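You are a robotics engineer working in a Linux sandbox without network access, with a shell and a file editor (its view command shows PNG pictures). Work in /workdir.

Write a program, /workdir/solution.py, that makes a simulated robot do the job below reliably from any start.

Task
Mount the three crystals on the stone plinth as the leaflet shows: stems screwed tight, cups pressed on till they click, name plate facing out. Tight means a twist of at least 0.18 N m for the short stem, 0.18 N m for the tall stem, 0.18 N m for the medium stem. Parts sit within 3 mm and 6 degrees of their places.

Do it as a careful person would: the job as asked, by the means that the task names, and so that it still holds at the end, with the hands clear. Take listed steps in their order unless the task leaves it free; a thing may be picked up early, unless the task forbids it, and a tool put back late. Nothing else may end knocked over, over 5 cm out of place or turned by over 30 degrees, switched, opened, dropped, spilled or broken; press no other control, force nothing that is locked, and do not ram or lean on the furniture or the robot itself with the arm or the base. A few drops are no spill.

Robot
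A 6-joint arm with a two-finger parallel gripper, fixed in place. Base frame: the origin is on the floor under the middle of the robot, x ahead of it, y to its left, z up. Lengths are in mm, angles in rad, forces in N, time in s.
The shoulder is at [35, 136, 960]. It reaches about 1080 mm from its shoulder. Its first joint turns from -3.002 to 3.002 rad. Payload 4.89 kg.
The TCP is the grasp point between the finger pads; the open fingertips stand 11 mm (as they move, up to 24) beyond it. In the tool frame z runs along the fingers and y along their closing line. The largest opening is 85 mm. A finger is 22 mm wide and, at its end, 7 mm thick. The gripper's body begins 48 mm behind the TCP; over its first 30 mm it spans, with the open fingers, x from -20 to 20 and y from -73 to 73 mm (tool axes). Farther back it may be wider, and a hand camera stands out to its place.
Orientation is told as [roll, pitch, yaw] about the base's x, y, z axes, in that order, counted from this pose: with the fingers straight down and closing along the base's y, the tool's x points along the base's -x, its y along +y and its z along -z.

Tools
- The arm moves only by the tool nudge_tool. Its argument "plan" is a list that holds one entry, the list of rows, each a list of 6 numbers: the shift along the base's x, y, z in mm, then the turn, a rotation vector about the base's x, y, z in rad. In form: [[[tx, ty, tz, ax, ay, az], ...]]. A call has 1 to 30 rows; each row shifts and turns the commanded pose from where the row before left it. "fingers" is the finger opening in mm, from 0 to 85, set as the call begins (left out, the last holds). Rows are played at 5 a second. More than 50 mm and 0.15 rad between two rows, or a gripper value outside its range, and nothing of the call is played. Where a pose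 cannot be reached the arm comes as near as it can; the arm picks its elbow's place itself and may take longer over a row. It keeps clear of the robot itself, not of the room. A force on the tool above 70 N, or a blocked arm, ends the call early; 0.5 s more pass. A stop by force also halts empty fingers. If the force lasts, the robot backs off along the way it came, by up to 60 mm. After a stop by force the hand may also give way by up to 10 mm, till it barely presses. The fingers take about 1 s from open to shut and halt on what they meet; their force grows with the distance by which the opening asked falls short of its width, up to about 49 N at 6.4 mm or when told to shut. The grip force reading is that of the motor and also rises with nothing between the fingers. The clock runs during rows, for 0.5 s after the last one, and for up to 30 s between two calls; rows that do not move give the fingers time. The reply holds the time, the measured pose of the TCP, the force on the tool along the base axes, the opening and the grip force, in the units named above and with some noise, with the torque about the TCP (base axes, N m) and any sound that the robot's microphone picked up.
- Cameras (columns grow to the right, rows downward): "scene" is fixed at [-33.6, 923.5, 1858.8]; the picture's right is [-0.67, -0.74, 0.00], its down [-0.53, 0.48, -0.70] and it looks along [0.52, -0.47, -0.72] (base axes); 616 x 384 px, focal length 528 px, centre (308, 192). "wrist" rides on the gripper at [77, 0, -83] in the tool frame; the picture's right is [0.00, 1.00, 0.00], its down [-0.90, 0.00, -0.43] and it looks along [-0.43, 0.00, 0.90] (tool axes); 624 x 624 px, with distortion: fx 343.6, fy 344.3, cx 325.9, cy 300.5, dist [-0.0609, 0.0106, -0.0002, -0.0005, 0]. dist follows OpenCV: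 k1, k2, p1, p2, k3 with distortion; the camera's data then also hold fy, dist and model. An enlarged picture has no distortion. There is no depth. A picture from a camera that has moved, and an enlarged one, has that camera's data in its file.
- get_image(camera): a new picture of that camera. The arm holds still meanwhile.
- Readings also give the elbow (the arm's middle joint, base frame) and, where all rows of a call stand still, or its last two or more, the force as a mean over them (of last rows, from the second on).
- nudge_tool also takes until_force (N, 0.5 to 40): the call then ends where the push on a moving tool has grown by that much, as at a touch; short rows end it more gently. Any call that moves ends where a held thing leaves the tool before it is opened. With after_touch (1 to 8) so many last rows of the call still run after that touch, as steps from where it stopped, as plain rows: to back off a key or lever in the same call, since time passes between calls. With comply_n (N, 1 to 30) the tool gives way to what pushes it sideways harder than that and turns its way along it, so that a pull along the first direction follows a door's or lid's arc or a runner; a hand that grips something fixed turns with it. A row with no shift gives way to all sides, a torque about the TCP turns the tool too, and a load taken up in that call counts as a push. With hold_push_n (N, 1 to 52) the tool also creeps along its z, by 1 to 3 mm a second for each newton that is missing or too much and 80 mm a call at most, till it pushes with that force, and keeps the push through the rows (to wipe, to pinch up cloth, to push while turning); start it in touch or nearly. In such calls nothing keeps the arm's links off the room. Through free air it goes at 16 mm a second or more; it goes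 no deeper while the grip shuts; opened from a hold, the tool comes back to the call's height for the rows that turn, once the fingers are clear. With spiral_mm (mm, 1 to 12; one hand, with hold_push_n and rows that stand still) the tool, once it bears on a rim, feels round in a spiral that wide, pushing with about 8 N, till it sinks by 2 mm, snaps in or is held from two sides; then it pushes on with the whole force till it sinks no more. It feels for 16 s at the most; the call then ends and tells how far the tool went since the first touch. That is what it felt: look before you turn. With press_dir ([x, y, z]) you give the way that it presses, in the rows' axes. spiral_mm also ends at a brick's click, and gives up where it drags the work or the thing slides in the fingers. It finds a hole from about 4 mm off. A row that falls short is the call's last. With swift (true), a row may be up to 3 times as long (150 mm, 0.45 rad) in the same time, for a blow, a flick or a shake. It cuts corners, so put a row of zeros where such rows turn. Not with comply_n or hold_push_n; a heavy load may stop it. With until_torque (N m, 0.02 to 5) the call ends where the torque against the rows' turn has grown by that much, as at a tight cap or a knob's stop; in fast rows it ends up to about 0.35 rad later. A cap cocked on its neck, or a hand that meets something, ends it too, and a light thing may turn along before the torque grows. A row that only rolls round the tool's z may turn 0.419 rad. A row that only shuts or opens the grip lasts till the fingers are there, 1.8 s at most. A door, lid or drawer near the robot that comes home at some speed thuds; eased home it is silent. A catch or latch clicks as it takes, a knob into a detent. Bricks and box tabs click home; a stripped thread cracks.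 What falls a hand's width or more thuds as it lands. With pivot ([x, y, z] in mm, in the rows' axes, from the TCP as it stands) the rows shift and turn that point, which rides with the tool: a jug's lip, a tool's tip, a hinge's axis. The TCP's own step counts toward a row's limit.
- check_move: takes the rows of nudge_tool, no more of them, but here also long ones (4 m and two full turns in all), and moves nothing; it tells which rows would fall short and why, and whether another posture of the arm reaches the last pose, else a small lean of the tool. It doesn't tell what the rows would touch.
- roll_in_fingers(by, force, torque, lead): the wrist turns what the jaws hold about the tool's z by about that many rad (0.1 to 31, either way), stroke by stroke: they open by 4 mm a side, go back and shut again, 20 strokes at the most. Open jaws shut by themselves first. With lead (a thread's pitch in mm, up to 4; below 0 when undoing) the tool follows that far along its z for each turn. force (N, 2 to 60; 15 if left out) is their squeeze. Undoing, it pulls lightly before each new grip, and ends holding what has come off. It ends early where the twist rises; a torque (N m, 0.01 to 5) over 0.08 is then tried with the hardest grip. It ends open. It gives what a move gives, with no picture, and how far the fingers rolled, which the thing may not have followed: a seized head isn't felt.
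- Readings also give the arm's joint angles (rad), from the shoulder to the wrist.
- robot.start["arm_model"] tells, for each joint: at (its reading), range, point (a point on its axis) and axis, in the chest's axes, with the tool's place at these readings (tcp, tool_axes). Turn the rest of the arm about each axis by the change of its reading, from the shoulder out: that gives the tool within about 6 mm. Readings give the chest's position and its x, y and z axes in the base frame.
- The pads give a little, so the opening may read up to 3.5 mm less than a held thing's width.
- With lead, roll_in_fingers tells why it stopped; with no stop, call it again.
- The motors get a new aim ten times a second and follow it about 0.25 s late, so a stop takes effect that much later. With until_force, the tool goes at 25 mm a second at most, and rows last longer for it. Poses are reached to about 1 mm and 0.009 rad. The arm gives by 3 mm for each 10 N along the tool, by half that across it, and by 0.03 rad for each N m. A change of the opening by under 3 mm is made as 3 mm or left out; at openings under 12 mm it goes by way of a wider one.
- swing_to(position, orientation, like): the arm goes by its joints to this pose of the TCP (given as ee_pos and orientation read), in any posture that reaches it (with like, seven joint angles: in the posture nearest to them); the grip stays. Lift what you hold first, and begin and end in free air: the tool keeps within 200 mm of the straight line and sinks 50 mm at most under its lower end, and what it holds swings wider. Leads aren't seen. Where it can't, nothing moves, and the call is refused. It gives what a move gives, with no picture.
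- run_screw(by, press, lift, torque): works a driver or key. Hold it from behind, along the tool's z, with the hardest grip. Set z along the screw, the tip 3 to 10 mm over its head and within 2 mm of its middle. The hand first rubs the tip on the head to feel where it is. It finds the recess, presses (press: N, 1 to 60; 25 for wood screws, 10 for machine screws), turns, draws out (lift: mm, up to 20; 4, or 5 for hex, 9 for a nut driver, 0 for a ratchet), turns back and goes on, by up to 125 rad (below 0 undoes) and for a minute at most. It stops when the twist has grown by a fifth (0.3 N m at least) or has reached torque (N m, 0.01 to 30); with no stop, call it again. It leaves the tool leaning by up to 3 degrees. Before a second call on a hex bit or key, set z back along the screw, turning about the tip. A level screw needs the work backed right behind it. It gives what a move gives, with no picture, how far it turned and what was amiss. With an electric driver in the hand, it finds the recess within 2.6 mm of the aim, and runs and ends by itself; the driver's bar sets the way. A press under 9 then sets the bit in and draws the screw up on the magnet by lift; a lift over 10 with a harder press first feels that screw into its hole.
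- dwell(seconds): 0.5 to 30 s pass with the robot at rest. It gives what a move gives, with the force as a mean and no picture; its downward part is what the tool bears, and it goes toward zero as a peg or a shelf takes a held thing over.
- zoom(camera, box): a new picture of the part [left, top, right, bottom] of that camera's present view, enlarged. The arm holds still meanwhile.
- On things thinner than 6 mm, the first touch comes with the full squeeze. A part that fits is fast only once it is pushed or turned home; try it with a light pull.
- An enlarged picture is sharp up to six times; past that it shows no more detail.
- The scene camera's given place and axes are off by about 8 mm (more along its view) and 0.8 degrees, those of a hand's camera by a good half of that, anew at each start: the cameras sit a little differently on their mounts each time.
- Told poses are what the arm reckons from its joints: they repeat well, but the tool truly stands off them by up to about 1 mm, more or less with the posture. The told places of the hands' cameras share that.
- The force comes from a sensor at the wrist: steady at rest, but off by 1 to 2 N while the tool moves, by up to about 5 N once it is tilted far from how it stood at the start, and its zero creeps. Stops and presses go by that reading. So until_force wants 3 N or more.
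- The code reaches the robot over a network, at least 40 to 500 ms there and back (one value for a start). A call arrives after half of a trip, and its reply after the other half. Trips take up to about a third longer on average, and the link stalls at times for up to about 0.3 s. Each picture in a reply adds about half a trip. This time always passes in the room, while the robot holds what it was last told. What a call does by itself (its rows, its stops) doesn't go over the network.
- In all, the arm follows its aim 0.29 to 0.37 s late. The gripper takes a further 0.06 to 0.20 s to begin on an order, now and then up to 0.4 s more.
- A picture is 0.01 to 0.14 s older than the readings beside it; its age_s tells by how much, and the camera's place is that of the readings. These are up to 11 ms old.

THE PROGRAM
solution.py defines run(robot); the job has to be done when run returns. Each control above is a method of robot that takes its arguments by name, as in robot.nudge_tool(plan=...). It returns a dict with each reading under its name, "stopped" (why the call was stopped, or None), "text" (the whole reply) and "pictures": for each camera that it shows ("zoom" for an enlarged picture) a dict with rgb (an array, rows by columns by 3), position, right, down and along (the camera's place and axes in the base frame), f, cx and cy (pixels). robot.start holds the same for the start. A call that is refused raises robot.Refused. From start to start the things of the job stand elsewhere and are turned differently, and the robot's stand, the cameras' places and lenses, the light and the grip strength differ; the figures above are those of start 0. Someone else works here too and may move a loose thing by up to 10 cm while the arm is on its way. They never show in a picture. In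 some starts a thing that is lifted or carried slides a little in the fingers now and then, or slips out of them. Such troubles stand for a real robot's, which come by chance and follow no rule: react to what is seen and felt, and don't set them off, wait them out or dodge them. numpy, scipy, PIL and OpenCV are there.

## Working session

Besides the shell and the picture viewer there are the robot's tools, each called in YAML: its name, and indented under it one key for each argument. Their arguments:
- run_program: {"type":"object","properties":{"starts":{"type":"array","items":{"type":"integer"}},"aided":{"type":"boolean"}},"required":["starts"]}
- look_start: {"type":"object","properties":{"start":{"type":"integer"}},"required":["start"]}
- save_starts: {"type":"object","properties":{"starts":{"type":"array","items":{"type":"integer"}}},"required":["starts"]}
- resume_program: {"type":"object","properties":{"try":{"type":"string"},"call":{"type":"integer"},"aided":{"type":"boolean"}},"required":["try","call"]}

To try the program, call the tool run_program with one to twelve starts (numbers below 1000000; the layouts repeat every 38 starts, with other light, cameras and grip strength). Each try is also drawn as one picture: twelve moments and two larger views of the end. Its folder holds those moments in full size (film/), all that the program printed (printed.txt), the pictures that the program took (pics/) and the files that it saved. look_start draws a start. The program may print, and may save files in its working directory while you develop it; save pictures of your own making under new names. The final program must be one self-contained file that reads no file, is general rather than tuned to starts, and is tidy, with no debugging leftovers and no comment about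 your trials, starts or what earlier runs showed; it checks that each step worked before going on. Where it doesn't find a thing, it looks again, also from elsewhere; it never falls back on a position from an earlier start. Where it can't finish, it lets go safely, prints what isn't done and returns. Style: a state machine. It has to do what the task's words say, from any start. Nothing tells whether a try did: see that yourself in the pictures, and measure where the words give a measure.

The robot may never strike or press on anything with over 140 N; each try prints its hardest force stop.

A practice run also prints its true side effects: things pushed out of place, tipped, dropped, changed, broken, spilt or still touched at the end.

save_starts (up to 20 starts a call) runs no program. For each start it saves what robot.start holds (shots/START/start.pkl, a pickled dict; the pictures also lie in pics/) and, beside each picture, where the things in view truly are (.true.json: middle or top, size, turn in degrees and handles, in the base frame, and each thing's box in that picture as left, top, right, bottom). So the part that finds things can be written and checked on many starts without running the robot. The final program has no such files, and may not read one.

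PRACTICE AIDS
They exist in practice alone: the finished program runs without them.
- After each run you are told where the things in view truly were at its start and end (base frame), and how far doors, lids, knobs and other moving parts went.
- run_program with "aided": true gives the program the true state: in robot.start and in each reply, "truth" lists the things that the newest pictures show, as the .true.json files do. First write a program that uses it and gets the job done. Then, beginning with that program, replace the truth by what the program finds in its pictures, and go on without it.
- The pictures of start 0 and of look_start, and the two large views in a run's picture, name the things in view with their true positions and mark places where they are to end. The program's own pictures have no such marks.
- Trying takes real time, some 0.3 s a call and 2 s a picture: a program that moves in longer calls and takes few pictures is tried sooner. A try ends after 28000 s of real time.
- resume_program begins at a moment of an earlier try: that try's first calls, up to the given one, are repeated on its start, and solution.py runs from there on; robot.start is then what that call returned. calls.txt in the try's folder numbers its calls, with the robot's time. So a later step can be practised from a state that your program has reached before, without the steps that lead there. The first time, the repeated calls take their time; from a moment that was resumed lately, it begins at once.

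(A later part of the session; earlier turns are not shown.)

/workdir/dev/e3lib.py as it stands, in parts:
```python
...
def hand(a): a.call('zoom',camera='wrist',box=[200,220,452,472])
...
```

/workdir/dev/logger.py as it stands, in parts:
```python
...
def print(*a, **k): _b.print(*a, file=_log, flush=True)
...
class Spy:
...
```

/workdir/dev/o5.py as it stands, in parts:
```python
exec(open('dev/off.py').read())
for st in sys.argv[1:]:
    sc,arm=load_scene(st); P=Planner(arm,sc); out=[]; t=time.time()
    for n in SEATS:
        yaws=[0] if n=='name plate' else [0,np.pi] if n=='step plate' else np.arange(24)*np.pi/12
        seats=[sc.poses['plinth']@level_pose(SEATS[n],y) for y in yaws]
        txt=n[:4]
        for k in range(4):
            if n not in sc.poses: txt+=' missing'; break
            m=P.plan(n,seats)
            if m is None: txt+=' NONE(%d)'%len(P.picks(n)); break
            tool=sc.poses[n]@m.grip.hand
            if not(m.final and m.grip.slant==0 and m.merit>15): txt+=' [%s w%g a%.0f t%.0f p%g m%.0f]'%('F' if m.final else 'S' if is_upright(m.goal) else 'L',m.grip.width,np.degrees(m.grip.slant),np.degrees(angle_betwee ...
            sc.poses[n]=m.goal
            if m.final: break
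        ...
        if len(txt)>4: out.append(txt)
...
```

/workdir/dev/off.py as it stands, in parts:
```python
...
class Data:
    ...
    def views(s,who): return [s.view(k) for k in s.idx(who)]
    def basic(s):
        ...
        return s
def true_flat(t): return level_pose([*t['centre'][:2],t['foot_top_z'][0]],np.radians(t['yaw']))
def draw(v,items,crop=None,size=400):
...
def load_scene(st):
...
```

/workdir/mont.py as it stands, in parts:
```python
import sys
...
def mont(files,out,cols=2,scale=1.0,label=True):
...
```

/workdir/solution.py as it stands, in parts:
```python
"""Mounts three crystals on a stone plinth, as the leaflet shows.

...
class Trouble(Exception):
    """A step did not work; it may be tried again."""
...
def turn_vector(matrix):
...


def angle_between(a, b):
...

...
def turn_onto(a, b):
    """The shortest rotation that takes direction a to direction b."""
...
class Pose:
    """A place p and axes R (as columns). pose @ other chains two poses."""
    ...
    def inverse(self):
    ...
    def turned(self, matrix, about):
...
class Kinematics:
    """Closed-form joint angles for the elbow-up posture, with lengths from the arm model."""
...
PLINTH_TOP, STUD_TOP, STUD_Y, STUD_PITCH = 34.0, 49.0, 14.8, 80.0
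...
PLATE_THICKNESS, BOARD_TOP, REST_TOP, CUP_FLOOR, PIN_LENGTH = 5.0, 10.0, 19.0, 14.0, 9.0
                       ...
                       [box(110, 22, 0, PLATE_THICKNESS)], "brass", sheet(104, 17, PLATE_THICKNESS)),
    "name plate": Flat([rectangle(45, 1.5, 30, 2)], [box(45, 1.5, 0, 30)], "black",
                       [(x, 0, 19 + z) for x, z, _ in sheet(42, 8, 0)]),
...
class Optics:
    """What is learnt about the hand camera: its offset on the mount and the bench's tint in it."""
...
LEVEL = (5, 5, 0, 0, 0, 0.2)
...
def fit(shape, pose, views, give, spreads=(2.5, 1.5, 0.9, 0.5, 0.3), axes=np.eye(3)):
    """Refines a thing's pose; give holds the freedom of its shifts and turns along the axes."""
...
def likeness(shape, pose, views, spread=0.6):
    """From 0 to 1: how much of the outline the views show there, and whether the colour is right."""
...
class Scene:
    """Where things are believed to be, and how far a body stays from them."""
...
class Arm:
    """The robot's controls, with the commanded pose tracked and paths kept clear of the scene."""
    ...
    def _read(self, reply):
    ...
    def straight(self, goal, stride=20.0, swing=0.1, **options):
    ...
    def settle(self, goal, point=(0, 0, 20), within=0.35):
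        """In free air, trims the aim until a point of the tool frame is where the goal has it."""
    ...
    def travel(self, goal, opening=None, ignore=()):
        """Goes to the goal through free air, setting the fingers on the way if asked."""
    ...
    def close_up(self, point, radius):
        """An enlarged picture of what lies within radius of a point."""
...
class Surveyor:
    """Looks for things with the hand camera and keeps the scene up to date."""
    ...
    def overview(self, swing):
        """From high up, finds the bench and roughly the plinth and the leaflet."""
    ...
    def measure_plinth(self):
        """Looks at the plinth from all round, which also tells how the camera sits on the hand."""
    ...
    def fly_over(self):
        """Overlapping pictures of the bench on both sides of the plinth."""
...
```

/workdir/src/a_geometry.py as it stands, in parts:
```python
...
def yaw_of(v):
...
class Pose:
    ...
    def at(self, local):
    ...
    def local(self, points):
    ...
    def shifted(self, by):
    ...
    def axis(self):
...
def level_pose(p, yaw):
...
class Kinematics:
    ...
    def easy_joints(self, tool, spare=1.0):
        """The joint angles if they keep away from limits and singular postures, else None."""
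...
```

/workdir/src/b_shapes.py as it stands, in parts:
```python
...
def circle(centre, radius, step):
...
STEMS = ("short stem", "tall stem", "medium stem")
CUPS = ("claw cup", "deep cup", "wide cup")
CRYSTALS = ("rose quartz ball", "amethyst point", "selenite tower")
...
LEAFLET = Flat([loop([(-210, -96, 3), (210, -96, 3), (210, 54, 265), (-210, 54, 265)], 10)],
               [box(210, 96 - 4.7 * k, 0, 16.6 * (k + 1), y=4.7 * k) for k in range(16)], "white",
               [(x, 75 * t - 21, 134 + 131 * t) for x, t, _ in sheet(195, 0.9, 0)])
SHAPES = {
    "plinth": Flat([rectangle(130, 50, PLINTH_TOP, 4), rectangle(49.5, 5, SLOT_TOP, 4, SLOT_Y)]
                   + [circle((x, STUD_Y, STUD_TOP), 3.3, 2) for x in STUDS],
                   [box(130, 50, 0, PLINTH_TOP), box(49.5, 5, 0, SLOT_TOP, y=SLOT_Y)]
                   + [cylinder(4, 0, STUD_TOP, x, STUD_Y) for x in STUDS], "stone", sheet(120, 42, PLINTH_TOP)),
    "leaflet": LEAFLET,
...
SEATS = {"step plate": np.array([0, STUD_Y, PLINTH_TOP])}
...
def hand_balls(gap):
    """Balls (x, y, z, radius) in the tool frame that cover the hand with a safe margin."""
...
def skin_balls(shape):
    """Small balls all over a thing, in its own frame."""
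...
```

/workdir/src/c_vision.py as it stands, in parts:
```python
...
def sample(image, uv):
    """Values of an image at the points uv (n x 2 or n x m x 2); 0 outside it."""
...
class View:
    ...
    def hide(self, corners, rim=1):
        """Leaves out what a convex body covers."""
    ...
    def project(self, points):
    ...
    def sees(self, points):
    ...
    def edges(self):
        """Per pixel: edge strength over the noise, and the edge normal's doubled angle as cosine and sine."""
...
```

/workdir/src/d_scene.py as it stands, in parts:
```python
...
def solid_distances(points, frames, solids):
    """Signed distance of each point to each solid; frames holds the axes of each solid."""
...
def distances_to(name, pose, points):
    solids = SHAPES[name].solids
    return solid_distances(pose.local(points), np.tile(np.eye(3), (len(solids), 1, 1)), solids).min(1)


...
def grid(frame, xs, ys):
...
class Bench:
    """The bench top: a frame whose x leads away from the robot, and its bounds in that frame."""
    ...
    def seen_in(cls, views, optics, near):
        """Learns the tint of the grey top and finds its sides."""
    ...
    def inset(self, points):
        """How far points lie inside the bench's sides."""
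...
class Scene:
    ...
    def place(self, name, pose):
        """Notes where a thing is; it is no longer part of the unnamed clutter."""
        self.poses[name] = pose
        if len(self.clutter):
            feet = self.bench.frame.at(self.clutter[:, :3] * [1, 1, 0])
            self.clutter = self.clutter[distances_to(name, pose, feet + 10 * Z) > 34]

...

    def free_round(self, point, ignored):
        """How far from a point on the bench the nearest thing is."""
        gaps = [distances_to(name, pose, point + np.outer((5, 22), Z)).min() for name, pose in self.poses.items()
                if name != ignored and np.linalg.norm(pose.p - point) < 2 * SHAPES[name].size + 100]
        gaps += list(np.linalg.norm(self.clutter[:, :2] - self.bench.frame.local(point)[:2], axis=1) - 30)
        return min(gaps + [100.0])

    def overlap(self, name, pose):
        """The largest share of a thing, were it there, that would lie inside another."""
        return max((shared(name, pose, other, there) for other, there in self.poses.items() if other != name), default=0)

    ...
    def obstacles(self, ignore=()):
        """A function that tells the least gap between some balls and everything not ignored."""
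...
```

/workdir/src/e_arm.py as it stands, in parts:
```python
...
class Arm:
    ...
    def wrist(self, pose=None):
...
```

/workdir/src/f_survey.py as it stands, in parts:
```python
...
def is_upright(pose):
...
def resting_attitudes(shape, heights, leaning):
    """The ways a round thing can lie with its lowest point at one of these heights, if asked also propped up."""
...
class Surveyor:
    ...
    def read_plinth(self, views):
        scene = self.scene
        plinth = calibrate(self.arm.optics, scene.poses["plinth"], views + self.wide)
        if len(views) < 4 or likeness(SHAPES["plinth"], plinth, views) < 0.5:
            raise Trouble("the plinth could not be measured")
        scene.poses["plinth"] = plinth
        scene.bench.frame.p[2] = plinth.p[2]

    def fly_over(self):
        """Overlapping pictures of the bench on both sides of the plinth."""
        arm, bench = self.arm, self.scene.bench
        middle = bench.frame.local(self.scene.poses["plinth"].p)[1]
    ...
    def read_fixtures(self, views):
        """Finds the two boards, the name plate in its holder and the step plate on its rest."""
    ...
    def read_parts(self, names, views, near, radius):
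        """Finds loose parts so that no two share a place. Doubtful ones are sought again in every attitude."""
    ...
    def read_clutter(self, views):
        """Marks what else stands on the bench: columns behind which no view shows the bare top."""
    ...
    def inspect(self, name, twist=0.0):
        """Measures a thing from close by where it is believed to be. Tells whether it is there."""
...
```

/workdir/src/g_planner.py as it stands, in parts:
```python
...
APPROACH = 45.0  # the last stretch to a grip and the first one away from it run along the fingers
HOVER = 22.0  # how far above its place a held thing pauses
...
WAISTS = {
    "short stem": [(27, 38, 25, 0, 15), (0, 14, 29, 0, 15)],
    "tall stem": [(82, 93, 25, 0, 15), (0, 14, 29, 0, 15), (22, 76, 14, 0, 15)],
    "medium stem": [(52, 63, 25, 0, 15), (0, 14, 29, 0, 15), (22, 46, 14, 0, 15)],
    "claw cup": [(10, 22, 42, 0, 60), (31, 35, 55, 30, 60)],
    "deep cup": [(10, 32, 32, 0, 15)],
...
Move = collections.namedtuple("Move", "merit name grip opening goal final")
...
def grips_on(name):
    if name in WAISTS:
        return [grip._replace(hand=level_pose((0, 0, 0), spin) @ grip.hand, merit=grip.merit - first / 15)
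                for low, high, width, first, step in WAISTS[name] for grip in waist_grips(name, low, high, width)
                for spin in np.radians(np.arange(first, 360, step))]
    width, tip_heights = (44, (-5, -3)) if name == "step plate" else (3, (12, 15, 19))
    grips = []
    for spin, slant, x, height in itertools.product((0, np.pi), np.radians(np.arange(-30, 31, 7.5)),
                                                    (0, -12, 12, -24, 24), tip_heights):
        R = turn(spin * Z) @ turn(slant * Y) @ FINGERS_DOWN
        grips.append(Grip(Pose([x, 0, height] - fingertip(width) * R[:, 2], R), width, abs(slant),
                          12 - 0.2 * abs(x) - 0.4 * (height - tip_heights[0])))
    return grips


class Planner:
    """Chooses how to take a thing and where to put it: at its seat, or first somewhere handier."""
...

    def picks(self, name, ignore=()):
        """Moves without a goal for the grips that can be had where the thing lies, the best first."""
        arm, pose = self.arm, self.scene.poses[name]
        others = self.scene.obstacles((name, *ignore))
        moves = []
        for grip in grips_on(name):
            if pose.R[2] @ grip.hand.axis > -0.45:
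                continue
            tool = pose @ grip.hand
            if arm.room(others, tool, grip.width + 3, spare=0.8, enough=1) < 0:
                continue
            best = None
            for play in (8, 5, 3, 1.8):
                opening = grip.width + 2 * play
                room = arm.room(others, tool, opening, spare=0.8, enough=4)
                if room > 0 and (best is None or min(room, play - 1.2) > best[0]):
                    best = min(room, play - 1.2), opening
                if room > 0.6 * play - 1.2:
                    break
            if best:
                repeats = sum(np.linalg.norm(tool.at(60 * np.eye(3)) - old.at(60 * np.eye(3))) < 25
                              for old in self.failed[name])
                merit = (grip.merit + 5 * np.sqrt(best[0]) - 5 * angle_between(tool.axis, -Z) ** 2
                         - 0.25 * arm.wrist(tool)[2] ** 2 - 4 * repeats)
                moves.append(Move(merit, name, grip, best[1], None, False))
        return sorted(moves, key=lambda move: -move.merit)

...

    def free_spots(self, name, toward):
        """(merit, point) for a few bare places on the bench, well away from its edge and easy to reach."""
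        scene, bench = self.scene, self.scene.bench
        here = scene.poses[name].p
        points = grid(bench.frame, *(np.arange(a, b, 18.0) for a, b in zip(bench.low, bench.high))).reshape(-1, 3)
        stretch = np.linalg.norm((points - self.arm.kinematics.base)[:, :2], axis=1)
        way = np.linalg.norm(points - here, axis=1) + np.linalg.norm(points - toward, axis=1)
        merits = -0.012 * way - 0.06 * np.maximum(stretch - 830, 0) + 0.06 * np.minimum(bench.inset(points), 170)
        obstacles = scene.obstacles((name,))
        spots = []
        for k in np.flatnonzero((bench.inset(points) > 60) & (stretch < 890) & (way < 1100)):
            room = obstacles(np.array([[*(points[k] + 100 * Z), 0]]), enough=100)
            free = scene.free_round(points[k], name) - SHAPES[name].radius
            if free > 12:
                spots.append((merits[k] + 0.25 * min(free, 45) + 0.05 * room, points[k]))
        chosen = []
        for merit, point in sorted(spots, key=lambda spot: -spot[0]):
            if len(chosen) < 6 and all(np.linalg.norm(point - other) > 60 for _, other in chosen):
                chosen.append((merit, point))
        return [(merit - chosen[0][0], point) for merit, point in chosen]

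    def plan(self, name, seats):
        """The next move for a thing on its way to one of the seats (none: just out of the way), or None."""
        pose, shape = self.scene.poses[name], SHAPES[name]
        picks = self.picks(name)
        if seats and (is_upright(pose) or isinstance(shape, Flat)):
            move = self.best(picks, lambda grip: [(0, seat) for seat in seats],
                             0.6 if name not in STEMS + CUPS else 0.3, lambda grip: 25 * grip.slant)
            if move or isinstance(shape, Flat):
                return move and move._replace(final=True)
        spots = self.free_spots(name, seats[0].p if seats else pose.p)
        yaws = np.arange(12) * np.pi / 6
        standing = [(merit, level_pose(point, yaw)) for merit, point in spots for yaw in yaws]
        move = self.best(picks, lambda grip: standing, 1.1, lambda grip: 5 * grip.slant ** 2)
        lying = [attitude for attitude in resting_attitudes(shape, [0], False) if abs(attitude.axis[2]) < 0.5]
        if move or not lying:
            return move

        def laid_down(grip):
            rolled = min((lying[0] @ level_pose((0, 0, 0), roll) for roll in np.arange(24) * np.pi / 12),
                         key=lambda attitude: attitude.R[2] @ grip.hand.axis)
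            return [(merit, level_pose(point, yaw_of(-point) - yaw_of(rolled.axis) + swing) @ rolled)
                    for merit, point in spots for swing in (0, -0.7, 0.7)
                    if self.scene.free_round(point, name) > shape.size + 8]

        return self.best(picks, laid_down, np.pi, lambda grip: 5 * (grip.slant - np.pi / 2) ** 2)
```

```bash
cat /tmp/a.txt /tmp/b.txt; kill -- -$(cat /tmp/bash_jobs.1000/4b2a89d3a7cd/pid)
```

```text
13 69s 209 step NONE(120); shor [S w25 a60 t34 p3 m7]; tall [S w14 a38 t47 p8 m9]; medi [S w14 a45 t47 p8 m11]; amet [F w22.5 a7 t7 p8 m21]; name [F w3 a7 t8 p8 m6]
0 119s 1114 step NONE(120); shor [S w25 a53 t42 p8 m10]; tall NONE(52); medi [S w14 a45 t48 p8 m11]; deep [L w32 a105 t15 p8 m21] [S w32 a53 t38 p8 m15]; wide [F w44 a7 t7 p8 m18]; amet [F w22.5 a7 t7 p8 m20]; sele [L w38 a98 t9 p8 m22] [S w38 a60 t42 p8 m14]; name [F w3 a7 t8 p8 m7]
8 117s 810 step NONE(120); shor [S w25 a53 t41 p8 m11]; tall [S w14 a60 t32 p8 m13]; medi [S w25 a60 t33 p8 m6]; amet [L w25 a90 t0 p8 m18] [S w25 a60 t30 p8 m10]; name [F w3 a7 t8 p8 m7]
10 107s 707 step NONE(120); shor [S w25 a53 t40 p8 m10]; tall [S w14 a45 t52 p8 m15]; medi [L w29 a90 t2 p8 m20] [S w25 a60 t32 p8 m10]; name [F w3 a7 t8 p8 m6]
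11 85s 215 step NONE(120); shor [L w29 a112 t18 p8 m18] [S w25 a53 t42 p8 m9]; tall [S w14 a45 t46 p8 m14]; medi [L w14 a90 t2 p8 m19] [S w14 a45 t47 p8 m11]; wide [S w44 a22 t22 p8 m18]; name [F w3 a7 t8 p8 m7]
14 83s 508 step NONE(120); shor [L w29 a90 t3 p8 m21] [S w25 a53 t42 p8 m11] [F w25 a7 t8 p8 m19]; tall missing; medi [L w29 a90 t2 p8 m20] [S w25 a53 t40 p8 m11]; claw [F w42 a7 t8 p8 m18]; deep [F w32 a7 t7 p8 m21]; wide [F w44 a7 t8 p8 m18]; rose [F w48 a15 t15 p8 m14]; amet [F w22.5 a7 t7 p8 m21]; sele [F w38 a7 t7 p8 m20]; name [F w3 a7 t8 p8 m7]
19 128s 960 step NONE(120); shor [S w25 a60 t59 p8 m5]; tall [L w14 a98 t1 p5 m13] [S w14 a60 t31 p8 m13]; medi [S w14 a45 t47 p8 m11]; name [F w3 a7 t8 p8 m7]
20 75s 210 step NONE(120); shor [S w25 a53 t42 p8 m10]; tall [S w14 a60 t35 p5 m6]; medi [S w14 a60 t32 p8 m6]; wide [S w44 a30 t12 p8 m18]; name [F w3 a7 t8 p8 m7]
21 129s 1842 step NONE(120); shor [L w29 a90 t5 p8 m21] [S w25 a53 t42 p8 m5]; tall [S w14 a53 t41 p3 m6]; medi [S w25 a53 t29 p8 m10]; claw [S w42 a30 t30 p8 m18]; deep [S w32 a22 t23 p8 m23]; name [F w3 a7 t8 p8 m7]
30 96s 355 step NONE(120); shor [S w25 a45 t50 p8 m12]; tall [S w14 a45 t54 p8 m16]; medi [S w14 a45 t47 p8 m12]; sele [S w38 a45 t46 p8 m17]; name [F w3 a7 t8 p8 m7]
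```

```bash
cd /workdir && cat > dev/o6.py <<'EOF'
exec(open('dev/off.py').read())
ims=[]
for st in sys.argv[1:]:
    D=Data(glob.glob(f'runs/01[23]_start{st}')[0]).basic(); V=D.views('fly_over'); sc,_=load_scene(st); D.scene.poses=sc.poses; D.sv.read_clutter(V+D.sv.wide); sc=D.scene; b=sc.bench
    pts=grid(b.frame,np.arange(b.low[0],b.high[0],2.8),np.arange(b.low[1],b.high[1],2.8))
    acc=np.zeros(pts.shape); n=np.zeros(pts.shape[:2])
    for v in V+D.sv.wide:
        m=v.sees(pts)*(1 if v in V else .01); acc+=m[...,None]*sample(np.array(Image.open(v.file).convert('RGB')),v.project(pts)); n+=m
    im=np.uint8(acc/(n[...,None]+1e-6))
    for c in sc.clutter: cv2.circle(im,(int((c[1]-b.low[1])/2.8),int((c[0]-b.low[0])/2.8)),1,(255,0,0) if c[2]>20 else (0,255,0),-1)
    ims.append(np.ascontiguousarray(im[::-1,::-1])); print(st,len(sc.clutter),D.arm.optics.tint)
    d=pickle.load(open(f'scenes/{st}.pkl','rb')); d['clutter']=sc.clutter; pickle.dump(d,open(f'scenes/{st}.pkl','wb'))
mont(ims,'pics/m.png',2)
EOF
python dev/o6.py 0 21 19 8 10 13
```

```text
0 1114 [ 0.03 -0.02]
21 1842 [ 0.19 -0.  ]
19 960 [0.18 0.01]
8 810 [0.19 0.01]
10 707 [0.19 0.  ]
13 209 [0.28 0.03]
```

View /workdir/pics/m.png

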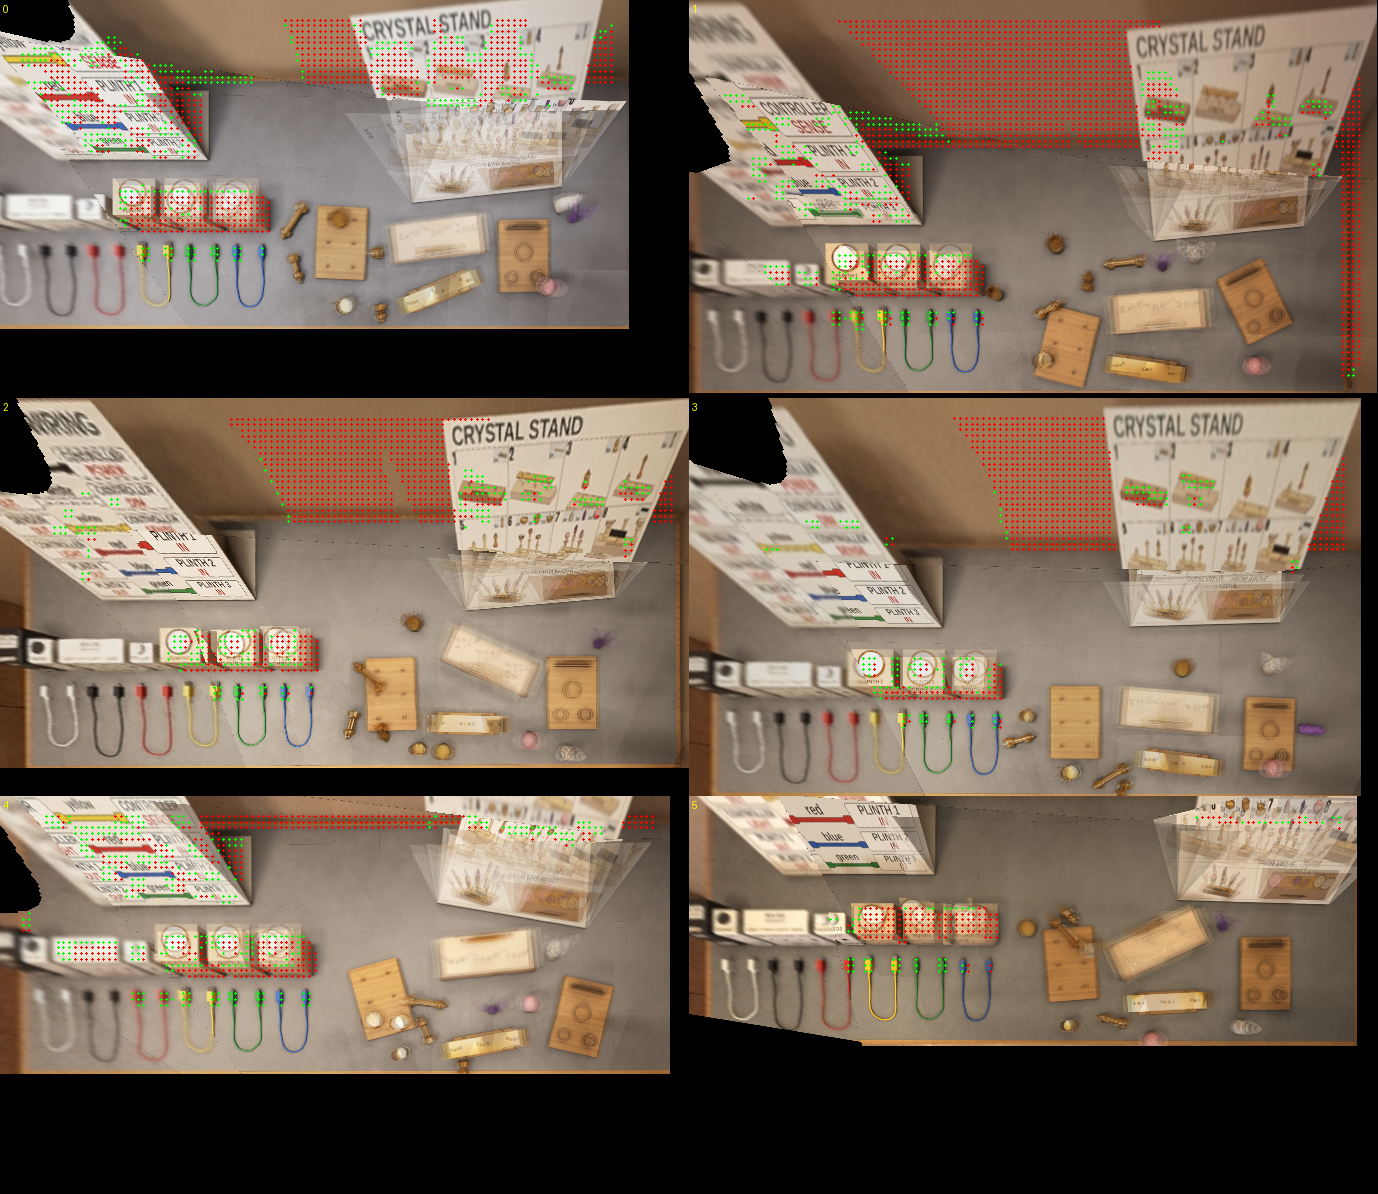

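```bash
cd /workdir && python - <<'EOF'
p='src/f_survey.py'; s=open(p).read()
s=s.replace('''        scene.poses["plinth"] = plinth
        scene.bench.frame.p[2] = plinth.p[2]
''','''        scene.poses["plinth"] = plinth
        for view, name in itertools.product(self.wide, scene.poses.keys() - {"plinth"}):
            view.hide(scene.poses[name].at(LEAFLET.edges[:, :3]), 9)
        scene.bench = Bench.seen_in(self.wide, self.arm.optics, scene.bench.frame.p)
        scene.bench.frame.p[2] = plinth.p[2]
''')
open(p,'w').write(s)
p='src/d_scene.py'; s=open(p).read()
s=s.replace('''            self.clutter = self.clutter[distances_to(name, pose, feet + 10 * Z) > 34]''','''            top = pose.at(skin_balls(SHAPES[name])[:, :3])[:, 2].max() - self.bench.level
            self.clutter = self.clutter[distances_to(name, pose, feet + 10 * Z)
                                        > np.where(2 * self.clutter[:, 2] > top + 45, 14, 34)]''')
open(p,'w').write(s)

p='src/g_planner.py'; s=open(p).read()
s=s.replace('''    width, tip_heights = (44, (-5, -3)) if name == "step plate" else (3, (12, 15, 19))''','''    width, tip_heights = (44, (-2,)) if name == "step plate" else (3, (12, 15, 19))''')
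s=s.replace("(0, -12, 12, -24, 24), tip_heights","range(-36, 37, 12), tip_heights").replace("12 - 0.2 * abs(x) - 0.4","12 - abs(x) * width / 200 - 0.05 * abs(x) - 0.4")
a=s.index('    def picks(self'); b=s.index('    def free_spots')
s=s[:a]+'''    def opening_for(self, tool, width, others, everything):
        """(room, opening) with which the fingers best get round a thing, or None."""
        arm = self.arm
        if arm.room(others, tool, width + 3.6, spare=0.8, enough=1) < 0:
            return None
        if arm.kinematics.easy_joints(tool.shifted(25 * Z), 0.5) is None:
            return None
        options = [(min(arm.room(others, tool, width + 2 * play, spare=0.8, enough=4), play - 1.2), width + 2 * play)
                   for play in (8, 5, 3, 1.8)]
        for room, opening in sorted(options, reverse=True):
            if room > 0 and all(arm.room(everything, tool.shifted(-back * tool.axis), opening, spare=0.6, enough=1) > 0
                                for back in (4, 10, 18, 30, APPROACH)):
                return room, opening
        return None

    def delivery(self, grip, spin, goals, obstacles):
        """The best of the goals (merit, pose) for a thing in this grip, taken with the wrist at spin; or None."""
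        arm = self.arm
        options = []
        for merit, goal in goals:
            q = arm.kinematics.easy_joints(goal @ grip.hand, 0.8)
            if q is not None:
                options.append((merit - 0.25 * q[5] ** 2 - 0.4 * abs(q[5] + spin), goal))
        best = None
        for merit, goal in sorted(options, key=lambda option: -option[0]):
            if best and merit < best[0]:
                break
            tool = (goal @ grip.hand).shifted(3.5 * Z)
            room = 8.0
            for pose in (tool, tool.shifted(-APPROACH * tool.axis), tool.shifted(2 * HOVER * Z)):
                room = arm.room(obstacles, pose, grip.width + 10, spare=0.6, enough=room) if room > 0 else room
            if room > 0 and (best is None or merit + 1.5 * (room - 8) > best[0]):
                best = merit + 1.5 * (room - 8), goal
        return best

    def best(self, name, goals, most_slant, slant_cost, ignore=()):
        """The best move to one of goals(grip), or None."""
        pose, bench = self.scene.poses[name], self.scene.bench
        everything, others = self.scene.obstacles(ignore), self.scene.obstacles((name, *ignore))
        options = []
        for grip in grips_on(name):
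            up = pose.R[2] @ grip.hand.R
            if grip.slant > most_slant or up[2] > -0.45:
                continue
            balls = hand_balls(grip.width + 3.6)
            lowest = np.min(balls[:, :3] @ up - balls[:, 3]) + pose.at(grip.hand.p)[2] - bench.level
            if lowest > 0:
                merit = grip.merit - slant_cost(grip) - 5 * np.arccos(min(1.0, -up[2])) ** 2
                options.append((merit + 5 * np.sqrt(min(lowest, 4)), merit, grip))
        best, delivered, hopeless = None, 0, collections.Counter()
        for hope, merit, grip in sorted(options, key=lambda option: -option[0]):
            if best and (hope < best.merit + 1 or delivered > 30):
                break
            tool = pose @ grip.hand
            kind = grip.width, *np.round(grip.hand.R[2], 2), round(grip.hand.p[2] / 8)
            fingers = hopeless[kind] < 3 and self.opening_for(tool, grip.width, others, everything)
            if not fingers:
                continue
            spin = self.arm.wrist(tool)[2]
            merit += 5 * np.sqrt(fingers[0]) - 0.25 * spin ** 2 - 4 * sum(
                np.linalg.norm(tool.at(60 * np.eye(3)) - old.at(60 * np.eye(3))) < 25 for old in self.failed[name])
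            if best and merit < best.merit:
                continue
            found = self.delivery(grip, spin, goals(grip), others)
            delivered += bool(found)
            hopeless[kind] += not found and name in WAISTS
            if found and (best is None or merit + found[0] > best.merit):
                best = Move(merit + found[0], name, grip, fingers[1], found[1], False)
        return best

'''+s[b:]
a=s.index('    def plan(self')
s=s[:a]+'''    def plan(self, name, seats, ignore=()):
        """The next move for a thing on its way to one of the seats (none: just out of the way), or None."""
        pose, shape = self.scene.poses[name], SHAPES[name]
        if seats and (is_upright(pose) or name not in WAISTS):
            move = self.best(name, lambda grip: [(0, seat) for seat in seats],
                             0.3 if name in STEMS + CUPS else 0.6, lambda grip: 25 * grip.slant, ignore)
            if move or name not in WAISTS:
                return move and move._replace(final=True)
        spots = self.free_spots(name, seats[0].p if seats else pose.p)
        standing = [(merit, level_pose(point, k * np.pi / 6)) for merit, point in spots for k in range(12)]
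        move = self.best(name, lambda grip: standing, 1.1, lambda grip: 5 * grip.slant ** 2, ignore)
        lying = min(resting_attitudes(shape, [0], False), key=lambda attitude: abs(attitude.axis[2]))
        if move or abs(lying.axis[2]) > 0.5:
            return move
        rolls = [lying @ level_pose((0, 0, 0), k * np.pi / 12) for k in range(24)]
        spots = [(merit, point) for merit, point in spots if self.scene.free_round(point, name) > shape.size + 5]

        def laid_down(grip):
            rolled = min(rolls, key=lambda attitude: attitude.R[2] @ grip.hand.axis)
            return [(merit - 4 * abs(swing), level_pose(point, yaw_of(-point) - yaw_of(rolled.axis) + swing) @ rolled)
                    for merit, point in spots for swing in (0, -0.6, 0.6, -1.2, 1.2)]

        return self.best(name, laid_down, np.pi, lambda grip: 5 * (grip.slant - np.pi / 2) ** 2, ignore)


'''
open(p,'w').write(s)
EOF
export OMP_NUM_THREADS=1 OPENBLAS_NUM_THREADS=1; python dev/o6.py 11 12 14 20 30 36 37 0 21 19 8 10 13 | tr '\n' ' '; (timeout 400 python dev/o5.py 13 0 8 10 11 12  > /tmp/a.txt 2>&1 &  timeout 400 python dev/o5.py 14 19 20 21 30 36 37 > /tmp/b.txt 2>&1; wait); cat /tmp/a.txt /tmp/b.txt
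```

```text
11 226 [0.11 0.02] 12 209 [ 0.17 -0.02] 14 521 [ 0.16 -0.01] 20 213 [ 0.18 -0.01] 30 350 [0.16 0.04] 36 444 [0.15 0.01] 37 496 [0.23 0.01] 0 428 [ 0.02 -0.02] 21 440 [ 0.19 -0.  ] 19 181 [0.19 0.01] 8 136 [0.19 0.01] 10 644 [0.19 0.  ] 13 231 [0.28 0.03] 13 9s 231 step [F w44 a0 t0 p8 m13]; shor [S w25 a53 t41 p3 m7]; tall [S w14 a38 t47 p8 m9]; medi [S w14 a45 t47 p8 m11]; amet [F w22.5 a7 t7 p8 m21]; name [F w3 a7 t8 p8 m4]
Traceback (most recent call last):
  File "/workdir/dev/o5.py", line 11, in <module>
    if m is None: txt+=' NONE(%d)'%len(P.picks(n)); break
                                       ^^^^^^^
AttributeError: 'Planner' object has no attribute 'picks'
14 10s 521 step [F w44 a0 t0 p8 m12]; shor [L w29 a90 t3 p8 m19] [S w25 a53 t42 p8 m11] [F w25 a7 t8 p8 m18]; tall missing; medi [L w29 a90 t2 p8 m20] [S w25 a53 t40 p8 m11]; claw [F w42 a7 t7 p8 m17]; deep [F w32 a7 t7 p8 m21]; wide [F w44 a7 t8 p8 m18]; rose [F w48 a7 t8 p8 m13]; amet [F w22.5 a7 t7 p8 m21]; sele [F w38 a7 t8 p8 m19]; name [F w3 a7 t8 p8 m6]
19 10s 181 step [F w44 a0 t0 p8 m12]; shor [L w29 a105 t14 p8 m21] [S w25 a53 t42 p8 m12]; tall [L w14 a105 t7 p3 m12] [S w14 a60 t31 p8 m13]; medi [S w14 a45 t47 p8 m11]; name [F w3 a7 t8 p8 m6]
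20 7s 213 step [F w44 a0 t0 p8 m12]; shor [S w25 a53 t42 p8 m11]; tall [S w14 a60 t35 p5 m6]; medi [S w14 a60 t32 p8 m6]; wide [S w44 a30 t12 p8 m18]; name [F w3 a7 t8 p8 m6]
21 8s 440 step [F w44 a0 t0 p8 m12]; shor [L w29 a90 t5 p8 m20] [S w25 a60 t35 p8 m8]; tall [S w14 a53 t41 p3 m6]; medi [S w25 a53 t29 p8 m10]; claw [S w42 a30 t30 p8 m18]; deep [S w32 a30 t30 p8 m21]; name [F w3 a7 t8 p8 m6]
30 7s 350 step [F w44 a0 t0 p8 m12]; shor [S w25 a53 t42 p8 m12]; tall [S w14 a53 t46 p8 m16]; medi [S w14 a45 t47 p8 m12]; sele [S w38 a45 t46 p8 m17]; name [F w3 a7 t8 p8 m6]
36 8s 444 step [F w44 a0 t0 p5 m12]; shor [L w29 a98 t20 p8 m19] [S w25 a53 t42 p8 m11]; tall [S w14 a53 t39 p8 m13]; medi [S w14 a45 t47 p8 m11]; wide [S w44 a22 t23 p8 m19]; rose [F w48 a0 t0 p8 m15]; sele [F w38 a7 t7 p8 m19]; name [F w3 a7 t8 p8 m4]
Traceback (most recent call last):
  File "/workdir/dev/o5.py", line 11, in <module>
    if m is None: txt+=' NONE(%d)'%len(P.picks(n)); break
                                       ^^^^^^^
AttributeError: 'Planner' object has no attribute 'picks'
```

```bash
cd /workdir && sed -i "s/' NONE(%d)'%len(P.picks(n))/' NONE'/" dev/o5.py && cat > /tmp/t.py <<'EOF'
exec(open('dev/off.py').read())
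for st,n in (('0','tall stem'),('37','medium stem'),('37','short stem'),('37','tall stem'),('37','wide cup')):
    sc,arm=load_scene(st); P=Planner(arm,sc)
    sp=P.free_spots(n,sc.poses['plinth'].p); print(st,n,sc.poses[n].axis,[(round(m),p[:2].round(),round(sc.free_round(p,n))) for m,p in sp])
    od=P.delivery; L=[]
    def d(grip,*a): r=od(grip,*a); L.append((grip.width,round(np.degrees(grip.slant)),len(a[1]),r and round(r[0]))); return r
    P.delivery=d
    m=P.plan(n,[sc.poses['plinth']]); print(m and m.merit,L[:12])
EOF
python /tmp/t.py
```

```text
0 tall stem [-0.83  0.55 -0.01] [(0, array([661., 417.]), 53), (-3, array([859., 381.]), 42), (-3, array([679., 345.]), 38), (-3, array([607., 615.]), 61), (-4, array([787., 435.]), 27), (-5, array([859., 291.]), 30)]
None [(14, 90, 0, None), (14, 90, 0, None), (14, 90, 0, None), (14, 90, 0, None), (14, 90, 0, None), (14, 90, 0, None), (14, 90, 0, None), (14, 90, 0, None), (14, 90, 0, None), (14, 90, 0, None), (14, 90, 0, None), (14, 90, 0, None)]
37 medium stem [ 0.86  0.51 -0.04] [(0, array([887., 278.]), 61), (-1, array([869., 368.]), 58), (-1, array([905., 206.]), 66), (-3, array([923., 134.]), 63), (-3, array([689., 170.]), 53), (-4, array([923.,  62.]), 60)]
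17.490834011301565 [(29, 98, 30, -6), (29, 98, 30, -4), (14, 98, 30, -6), (14, 98, 30, -3), (14, 98, 30, -5), (14, 98, 30, -1), (29, 98, 30, -5), (29, 98, 30, -3), (29, 98, 30, -7), (29, 98, 30, -4), (14, 105, 30, -7), (14, 105, 30, -4)]
37 short stem [-0.73 -0.67 -0.1 ] [(0, array([887., 278.]), 61), (-1, array([905., 206.]), 66), (-2, array([689., 170.]), 53), (-3, array([923., 134.]), 63), (-4, array([923.,  62.]), 60), (-4, array([ 761., -100.]), 71)]
8.129375972877426 [(29, 38, 72, None), (29, 45, 72, None), (29, 45, 72, None), (29, 53, 72, None), (29, 53, 72, None), (29, 53, 72, None), (29, 53, 72, None), (29, 38, 72, None), (29, 60, 72, None), (29, 60, 72, None), (29, 60, 72, None), (29, 60, 72, None)]
37 tall stem [-0.37 -0.93  0.1 ] [(0, array([887., 278.]), 61), (-1, array([905., 206.]), 66), (-2, array([689., 170.]), 53), (-3, array([923., 134.]), 63), (-4, array([923.,  62.]), 60), (-4, array([725., 422.]), 30)]
12.4966050378579 [(14, 38, 72, -1), (14, 45, 72, -1), (14, 45, 72, -1), (14, 38, 72, -1), (14, 30, 72, -1), (14, 45, 72, -2), (14, 45, 72, -1), (14, 30, 72, -1), (14, 53, 72, -1), (14, 53, 72, -1), (14, 45, 72, -1), (14, 60, 72, -1)]
37 wide cup [-0. -0.  1.] [(0, array([887., 314.]), 67), (0, array([905., 242.]), 72), (-3, array([905., 170.]), 60), (-4, array([923.,  98.]), 61), (-4, array([ 761., -100.]), 71), (-5, array([689., 170.]), 53)]
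14.727875506661327 [(44, 38, 72, -1), (44, 38, 72, -1), (44, 38, 72, -1), (44, 38, 72, -2)]
```

```bash
cd /workdir && python - <<'EOF'
p='src/g_planner.py'; s=open(p).read()
a=s.index('        rolls = [lying @')
s=s[:a]+'''        places = [(merit - 4 * abs(swing), level_pose(point, yaw_of(-point) - yaw_of(lying.axis) + swing) @ lying)
                  for merit, point in spots for swing in (0, -0.5, 0.5, -1.0, 1.0)]
        spine = np.outer(np.linspace(0, shape.height, 4), Z)
        places = [(merit, place) for merit, place in places
                  if self.scene.free_round(place.at(spine), name).min() > shape.radius + 14]
        rolls = [level_pose((0, 0, 0), k * np.pi / 12) for k in range(24)]

        def laid_down(grip):
            roll = min(rolls, key=lambda other: (lying @ other @ grip.hand).axis[2])
            return [(merit, place @ roll) for merit, place in places]

        return self.best(name, laid_down, np.pi, lambda grip: 5 * (grip.slant - np.pi / 2) ** 2, ignore)


'''
a=s.index('        obstacles = scene.obstacles((name,))\n        spots = []'); b=s.index('    def plan(self')
s=s[:a]+'''        free = scene.free_round(points, name) - SHAPES[name].radius
        merits += 0.25 * np.minimum(free, 40) + 0.05 * np.minimum(scene.free_round(points, name, (60, 100)), 120)
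        fit_for_use = (bench.inset(points) > 60) & (stretch < 880) & (free > 12)
        chosen = []
        for k in np.argsort(-merits):
            if len(chosen) < 8 and fit_for_use[k] and all(np.linalg.norm(points[k] - points[j]) > 55 for j in chosen):
                chosen.append(k)
        return [(merits[k] - merits[chosen[0]], points[k]) for k in chosen]

'''+s[b:]
s=s.replace("np.maximum(stretch - 830, 0)","np.maximum(stretch - 790, 0)")
open(p,'w').write(s)
p='src/d_scene.py'; s=open(p).read()
a=s.index('    def free_round'); b=s.index('    def overlap')
s=s[:a]+'''    def free_round(self, points, ignored, heights=(5, 22)):
        """How far the nearest thing is from each of some places, at these heights above the bench."""
        gaps = []
        for height in heights:
            there = points * [1, 1, 0] + (self.bench.level + height) * Z
            gaps += [distances_to(name, pose, there) for name, pose in self.poses.items() if name != ignored]
            gaps.append(solid_distances(self.bench.frame.local(there), np.eye(3), self.clutter).min(1, initial=999) - 15)
        return np.min(gaps, axis=0)

'''+s[b:]
s=s.replace('''    solids = SHAPES[name].solids
    return solid_distances(pose.local(points), np.tile(np.eye(3), (len(solids), 1, 1)), solids).min(1)''','''    return solid_distances(pose.local(points), np.eye(3), SHAPES[name].solids).min(1)''')
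open(p,'w').write(s)
EOF
export OMP_NUM_THREADS=1 OPENBLAS_NUM_THREADS=1;  (timeout 400 python dev/o5.py 0 8 10 11 12  > /tmp/a.txt 2>&1 &  timeout 400 python dev/o5.py 14 21 36 37 > /tmp/b.txt 2>&1; wait); cat /tmp/a.txt /tmp/b.txt
```

```text
0 19s 428 step [F w44 a0 t0 p8 m12]; shor [S w25 a53 t42 p8 m9]; tall [L w14 a90 t28 p3 m9] [S w14 a53 t39 p8 m14]; medi [S w14 a45 t48 p8 m11]; deep [L w32 a98 t7 p8 m21] [S w32 a53 t38 p8 m15]; wide [F w44 a7 t7 p8 m18]; amet [F w22.5 a7 t7 p8 m20]; sele [L w38 a98 t9 p8 m19] [S w38 a60 t33 p8 m11] [F w38 a7 t8 p8 m19]; name [F w3 a7 t8 p8 m6]
8 8s 136 step [F w44 a0 t0 p8 m12]; shor [S w25 a53 t41 p8 m9]; tall [S w14 a60 t32 p8 m13]; medi [S w25 a60 t33 p8 m6]; amet [L w25 a90 t0 p8 m18] [S w25 a60 t30 p8 m10]; name [F w3 a7 t8 p8 m6]
10 12s 644 step [F w44 a0 t0 p8 m12]; shor [S w25 a60 t33 p8 m10]; tall [S w14 a45 t52 p8 m15]; medi [L w29 a90 t2 p8 m17] [S w14 a45 t47 p8 m9]; name [F w3 a7 t8 p8 m5]
11 9s 226 step [F w44 a0 t0 p8 m12]; shor [L w29 a112 t18 p8 m17] [S w25 a60 t35 p8 m8]; tall [S w14 a53 t39 p8 m13]; medi [L w14 a90 t2 p8 m16] [S w14 a45 t47 p8 m10]; wide [S w44 a22 t22 p8 m19]; name [F w3 a7 t8 p8 m6]
12 9s 209 step [F w44 a0 t0 p8 m12]; shor [L w29 a90 t4 p8 m20] [L w29 a90 t5 p8 m23] [L w29 a90 t5 p8 m23] [L w29 a90 t5 p8 m23]; tall [S w14 a38 t54 p8 m13]; medi [S w14 a45 t47 p8 m12]; sele [S w38 a45 t13 p8 m20]; name [F w3 a7 t8 p8 m6]
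14 12s 521 step [F w44 a0 t0 p8 m12]; shor [L w29 a90 t3 p8 m18] [S w25 a53 t42 p8 m11] [F w25 a7 t8 p8 m18]; tall missing; medi [L w29 a90 t2 p8 m20] [S w25 a53 t40 p8 m11]; claw [F w42 a7 t7 p8 m17]; deep [F w32 a7 t7 p8 m21]; wide [F w44 a7 t8 p8 m18]; rose [F w48 a7 t8 p8 m13]; amet [F w22.5 a7 t7 p8 m21]; sele [F w38 a7 t8 p8 m19]; name [F w3 a7 t8 p8 m6]
21 13s 440 step [F w44 a0 t0 p8 m12]; shor [L w29 a90 t5 p8 m20] [S w25 a60 t35 p8 m6]; tall [S w14 a53 t41 p3 m5]; medi [S w25 a60 t21 p8 m10]; claw [S w42 a30 t30 p8 m18]; deep [S w32 a30 t30 p8 m21]; name [F w3 a7 t8 p8 m6]
36 11s 444 step [F w44 a0 t0 p5 m12]; shor [L w29 a98 t20 p8 m20] [S w25 a53 t42 p8 m11]; tall [S w14 a53 t39 p8 m13]; medi [S w14 a45 t47 p8 m11]; wide [S w44 a22 t23 p8 m19]; rose [F w48 a0 t0 p8 m15]; sele [F w38 a7 t7 p8 m19]; name [F w3 a7 t8 p8 m4]
37 12s 496 step [F w44 a0 t0 p8 m12]; shor [S w25 a45 t51 p8 m9]; tall [S w14 a60 t29 p8 m13]; medi [L w29 a98 t5 p8 m17] [S w14 a45 t47 p8 m12]; wide NONE; name [F w3 a7 t8 p8 m6]
```

```bash
cd /workdir && cat > src/h_fitter.py <<'EOF'
# ---------------------------------------------------------------- handling the parts

# How far above its seat a part first meets what takes it.
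ENTRY = {"step plate": 15.0, "name plate": 8.0, "rose quartz ball": 8.0, "amethyst point": 18.0, "selenite tower": 7.0}
ENTRY |= dict.fromkeys(STEMS, 10.0) | dict.fromkeys(CUPS, PIN_LENGTH)


def centred(name, in_hand):
    """A thing's pose in the tool frame once the fingers have squared it and pushed it to their middle."""
    pinch = in_hand.local(15 * Z)
    if name in WAISTS:
        about, swing = in_hand.at(pinch * Z), turn_onto(in_hand.axis, in_hand.axis * [1, 0, 1])
    else:
        about, swing = in_hand.at(pinch * [1, 0, 1]), turn_onto(in_hand.R[:, 1], in_hand.R[:, 1] * Y)
    return in_hand.turned(swing, about).shifted(-about * Y)


class Fitter:
    """Takes things, sets them down and fits them."""

    def __init__(self, arm, scene):
        self.arm, self.scene = arm, scene
        self.first_seen = None

    def take(self, move):
        arm, name = self.arm, move.name
        shape, pose = SHAPES[name], self.scene.poses[name]
        tool = pose @ move.grip.hand
        ready = tool.shifted(-APPROACH * tool.axis)
        arm.travel(ready, move.opening)
        views = [arm.close_up(pose.at(shape.middle), shape.size + 20)]
        seen = fit(shape, pose, views, LEVEL)
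        shift = seen.at(shape.middle) - pose.at(shape.middle)
        print("LAST LOOK", name, shift.round(2), likeness(shape, seen, views, least=0.3))  # DEV
        if np.linalg.norm(shift) > 3 or likeness(shape, seen, views, least=0.3) < POSSIBLE:
            raise Trouble(f"the {name} is no longer where it was")
        arm.settle(ready)
        arm.straight(tool, stride=5.0, until_force=9.0)
        if (tool.p - arm.tool.p) @ tool.axis > 2.5:
            arm.straight(ready)
            raise Trouble(f"the fingers met something on their way to the {name}")
        arm.fingers(0)
        arm.fingers(0)
        if not -4.5 < arm.gap - move.grip.width < 3.5 or arm.gap < 0.8:
            self.let_go(move.opening)
            raise Trouble(f"the fingers did not close on the {name}")
        arm.held, arm.in_hand = name, centred(name, arm.tool.inverse() @ pose)
        self.first_seen = None
        self.check_hold()
        arm.straight(arm.aim.shifted(24 * Z), stride=6.0)

    def check_hold(self):
        """Looks at the held thing and follows how it has slid in the fingers since they shut."""
        arm = self.arm
        shape, pose = SHAPES[arm.held], arm.tool @ arm.in_hand
        views = [arm.close_up(pose.at(shape.middle), shape.size + 12)]
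        seen = fit(shape, pose, views, (5, 5, 5, 0, 0.15, 0), axes=arm.tool.R)
        d = arm.tool.inverse() @ seen  # DEV
        print("HOLD", arm.held, (d.p - arm.in_hand.p).round(2), turn_vector(d.R @ arm.in_hand.R.T).round(3), round(likeness(shape, seen, views, least=0.3), 2))  # DEV

    def let_go(self, opening):
        """Opens the fingers and draws them off what they held."""
        arm = self.arm
        arm.held = None
        arm.fingers(opening)
        arm.straight(arm.aim.shifted(-APPROACH * arm.aim.axis), stride=9.0)

    def bring_over(self, goal, height):
        arm = self.arm
        arm.travel((goal @ arm.in_hand.inverse()).shifted(height * Z))
        self.check_hold()

    def lower(self, goal, force=4.0):
        """Lowers the held thing till it bears on something; how far above the goal that is."""
        arm = self.arm
        above = (arm.aim @ arm.in_hand).p[2] - goal.p[2]
        arm.straight(arm.aim.shifted(-(above + 5) * Z), stride=1.5, until_force=force)
        return (arm.tool @ arm.in_hand).p[2] - goal.p[2]

    def set_down(self, move):
        self.bring_over(move.goal, 14.0)
        print("SET DOWN at", self.lower(move.goal))
        self.scene.place(move.name, move.goal)
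        self.let_go(move.grip.width + 14)

    def seat(self, move):
        plinth = self.scene.poses["plinth"]
        return Pose(plinth.at(SEATS[move.name]), move.goal.R)

    def offer(self, move):
        arm, name = self.arm, move.name
        self.bring_over(move.goal, ENTRY[name] + 14)
        plinth = self.scene.poses["plinth"]
        views = [arm.close_up(plinth.at(PLINTH_TOP * Z), 150)]
        seen = fit(SHAPES["plinth"], plinth, views, LEVEL)
        print("PLINTH", (seen.at(SEATS[name]) - plinth.at(SEATS[name])).round(2), likeness(SHAPES["plinth"], seen, views, least=0.2))  # DEV
        goal = self.seat(move)
        over = (goal @ arm.in_hand.inverse()).shifted((ENTRY[name] + 5) * Z)
        arm.straight(over, stride=5.0, rest=1)
        arm.settle(over, arm.in_hand.p)
        return goal


EOF
cat > dev/state.py <<'EOF'
# dev: keep / restore the scene for resume_program
def dev_save(scene,arm,tag):
    b=scene.bench; P=lambda p:p and (p.p.round(3).tolist(),p.R.round(6).tolist())
    open('state_%d_%s.py'%(_n[0]+_N0[0],tag.replace(' ','_')),'w').write('STATE='+repr(dict(n=_n[0]+_N0[0],poses={n:P(p) for n,p in scene.poses.items()},clutter=scene.clutter.round(1).tolist(),bench=(P(b.frame),b.low.tolist(),b.high.tolist()),offset=P(arm.optics.offset),tint=arm.optics.tint.tolist(),held=arm.held,in_hand=P(arm.in_hand),aim=P(arm.aim),
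        kin={k:np.asarray(v).tolist() for k,v in vars(arm.kinematics).items()},lens={k:float(arm.lens[k]) for k in ('f','cx','cy')}))+'\n')
_N0=[0]
def dev_load(robot):
    S=STATE; _N0[0]=S['n']; sc=Scene(); sc.poses={n:Pose(*v) for n,v in S['poses'].items()}; sc.clutter=np.reshape(S['clutter'],(-1,7)); sc.bench=Bench(Pose(*S['bench'][0]),*S['bench'][1:])
    arm=Arm.__new__(Arm); arm.robot=robot; arm.scene=sc; arm.kinematics=Kinematics.__new__(Kinematics); arm.kinematics.__dict__={k:np.array(v) for k,v in S['kin'].items()}
    arm.lens=dict(S['lens'],rgb=np.zeros((624,624,3))); arm.optics=Optics(); arm.optics.offset=Pose(*S['offset']); arm.optics.tint=np.array(S['tint'])
    arm.held=S['held']; arm.in_hand=S['in_hand'] and Pose(*S['in_hand']); arm._read(robot.start); arm.aim=Pose(*S['aim']); robot.gap=arm.gap
    return sc,arm
def dev_err(scene,n):
    t=TRUTH.get({'plinth':'stone plinth'}.get(n,n)); p=scene.poses[n]
    if t: print('ERR',n,(p.at(t['size'][2]/2*Z)-t['centre']).round(1),round(np.degrees(angle_between(p.axis,Z))),t['tilt'],'z',t['foot_top_z'],'yaw',t['yaw'])
def seats_of(scene,n):
    yaws=[0] if n=='name plate' else [0,np.pi] if n=='step plate' else np.arange(24)*np.pi/12
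    return [scene.poses['plinth']@level_pose(SEATS[n],y) for y in yaws]
def fetch(n,s,P,F):
    for k in range(4):
        print('INSPECT',n,s.inspect(n)); dev_err(s.scene,n)
        m=P.plan(n,seats_of(s.scene,n)); print('PLAN',m.final,m.grip.width,m.grip.slant,m.opening)
        F.take(m)
        if m.final: return m
        F.set_down(m)
EOF
cat > dev/p1.py <<'EOF'
def run(robot):
    robot=Spy(robot); scene=Scene(); arm=Arm(robot,scene); s=Surveyor(arm,scene); P=Planner(arm,scene); F=Fitter(arm,scene)
    s.overview(0.0); s.measure_plinth(); V=s.fly_over(); s.read_fixtures(V)
    print(s.read_parts(STEMS+CUPS+CRYSTALS,V,scene.poses['plinth'].p,560)); s.read_clutter(V+s.wide)
    arm.fingers(85); dev_save(scene,arm,'surveyed')
    m=fetch('step plate',s,P,F); goal=F.offer(m); print('LOWER',F.lower(goal,6.0)); F.let_go(58); scene.poses[m.name]=goal; dev_save(scene,arm,'plate')
    m=fetch('short stem',s,P,F); goal=F.offer(m); dev_save(scene,arm,'offered'); print('LOWER',F.lower(goal)); dev_save(scene,arm,'lowered')
    F.check_hold(); print(TRUTH['short stem'])
EOF
cat src/[a-h]_*.py dev/logger.py dev/state.py dev/p1.py > solution.py
```

```text
(no output)
```

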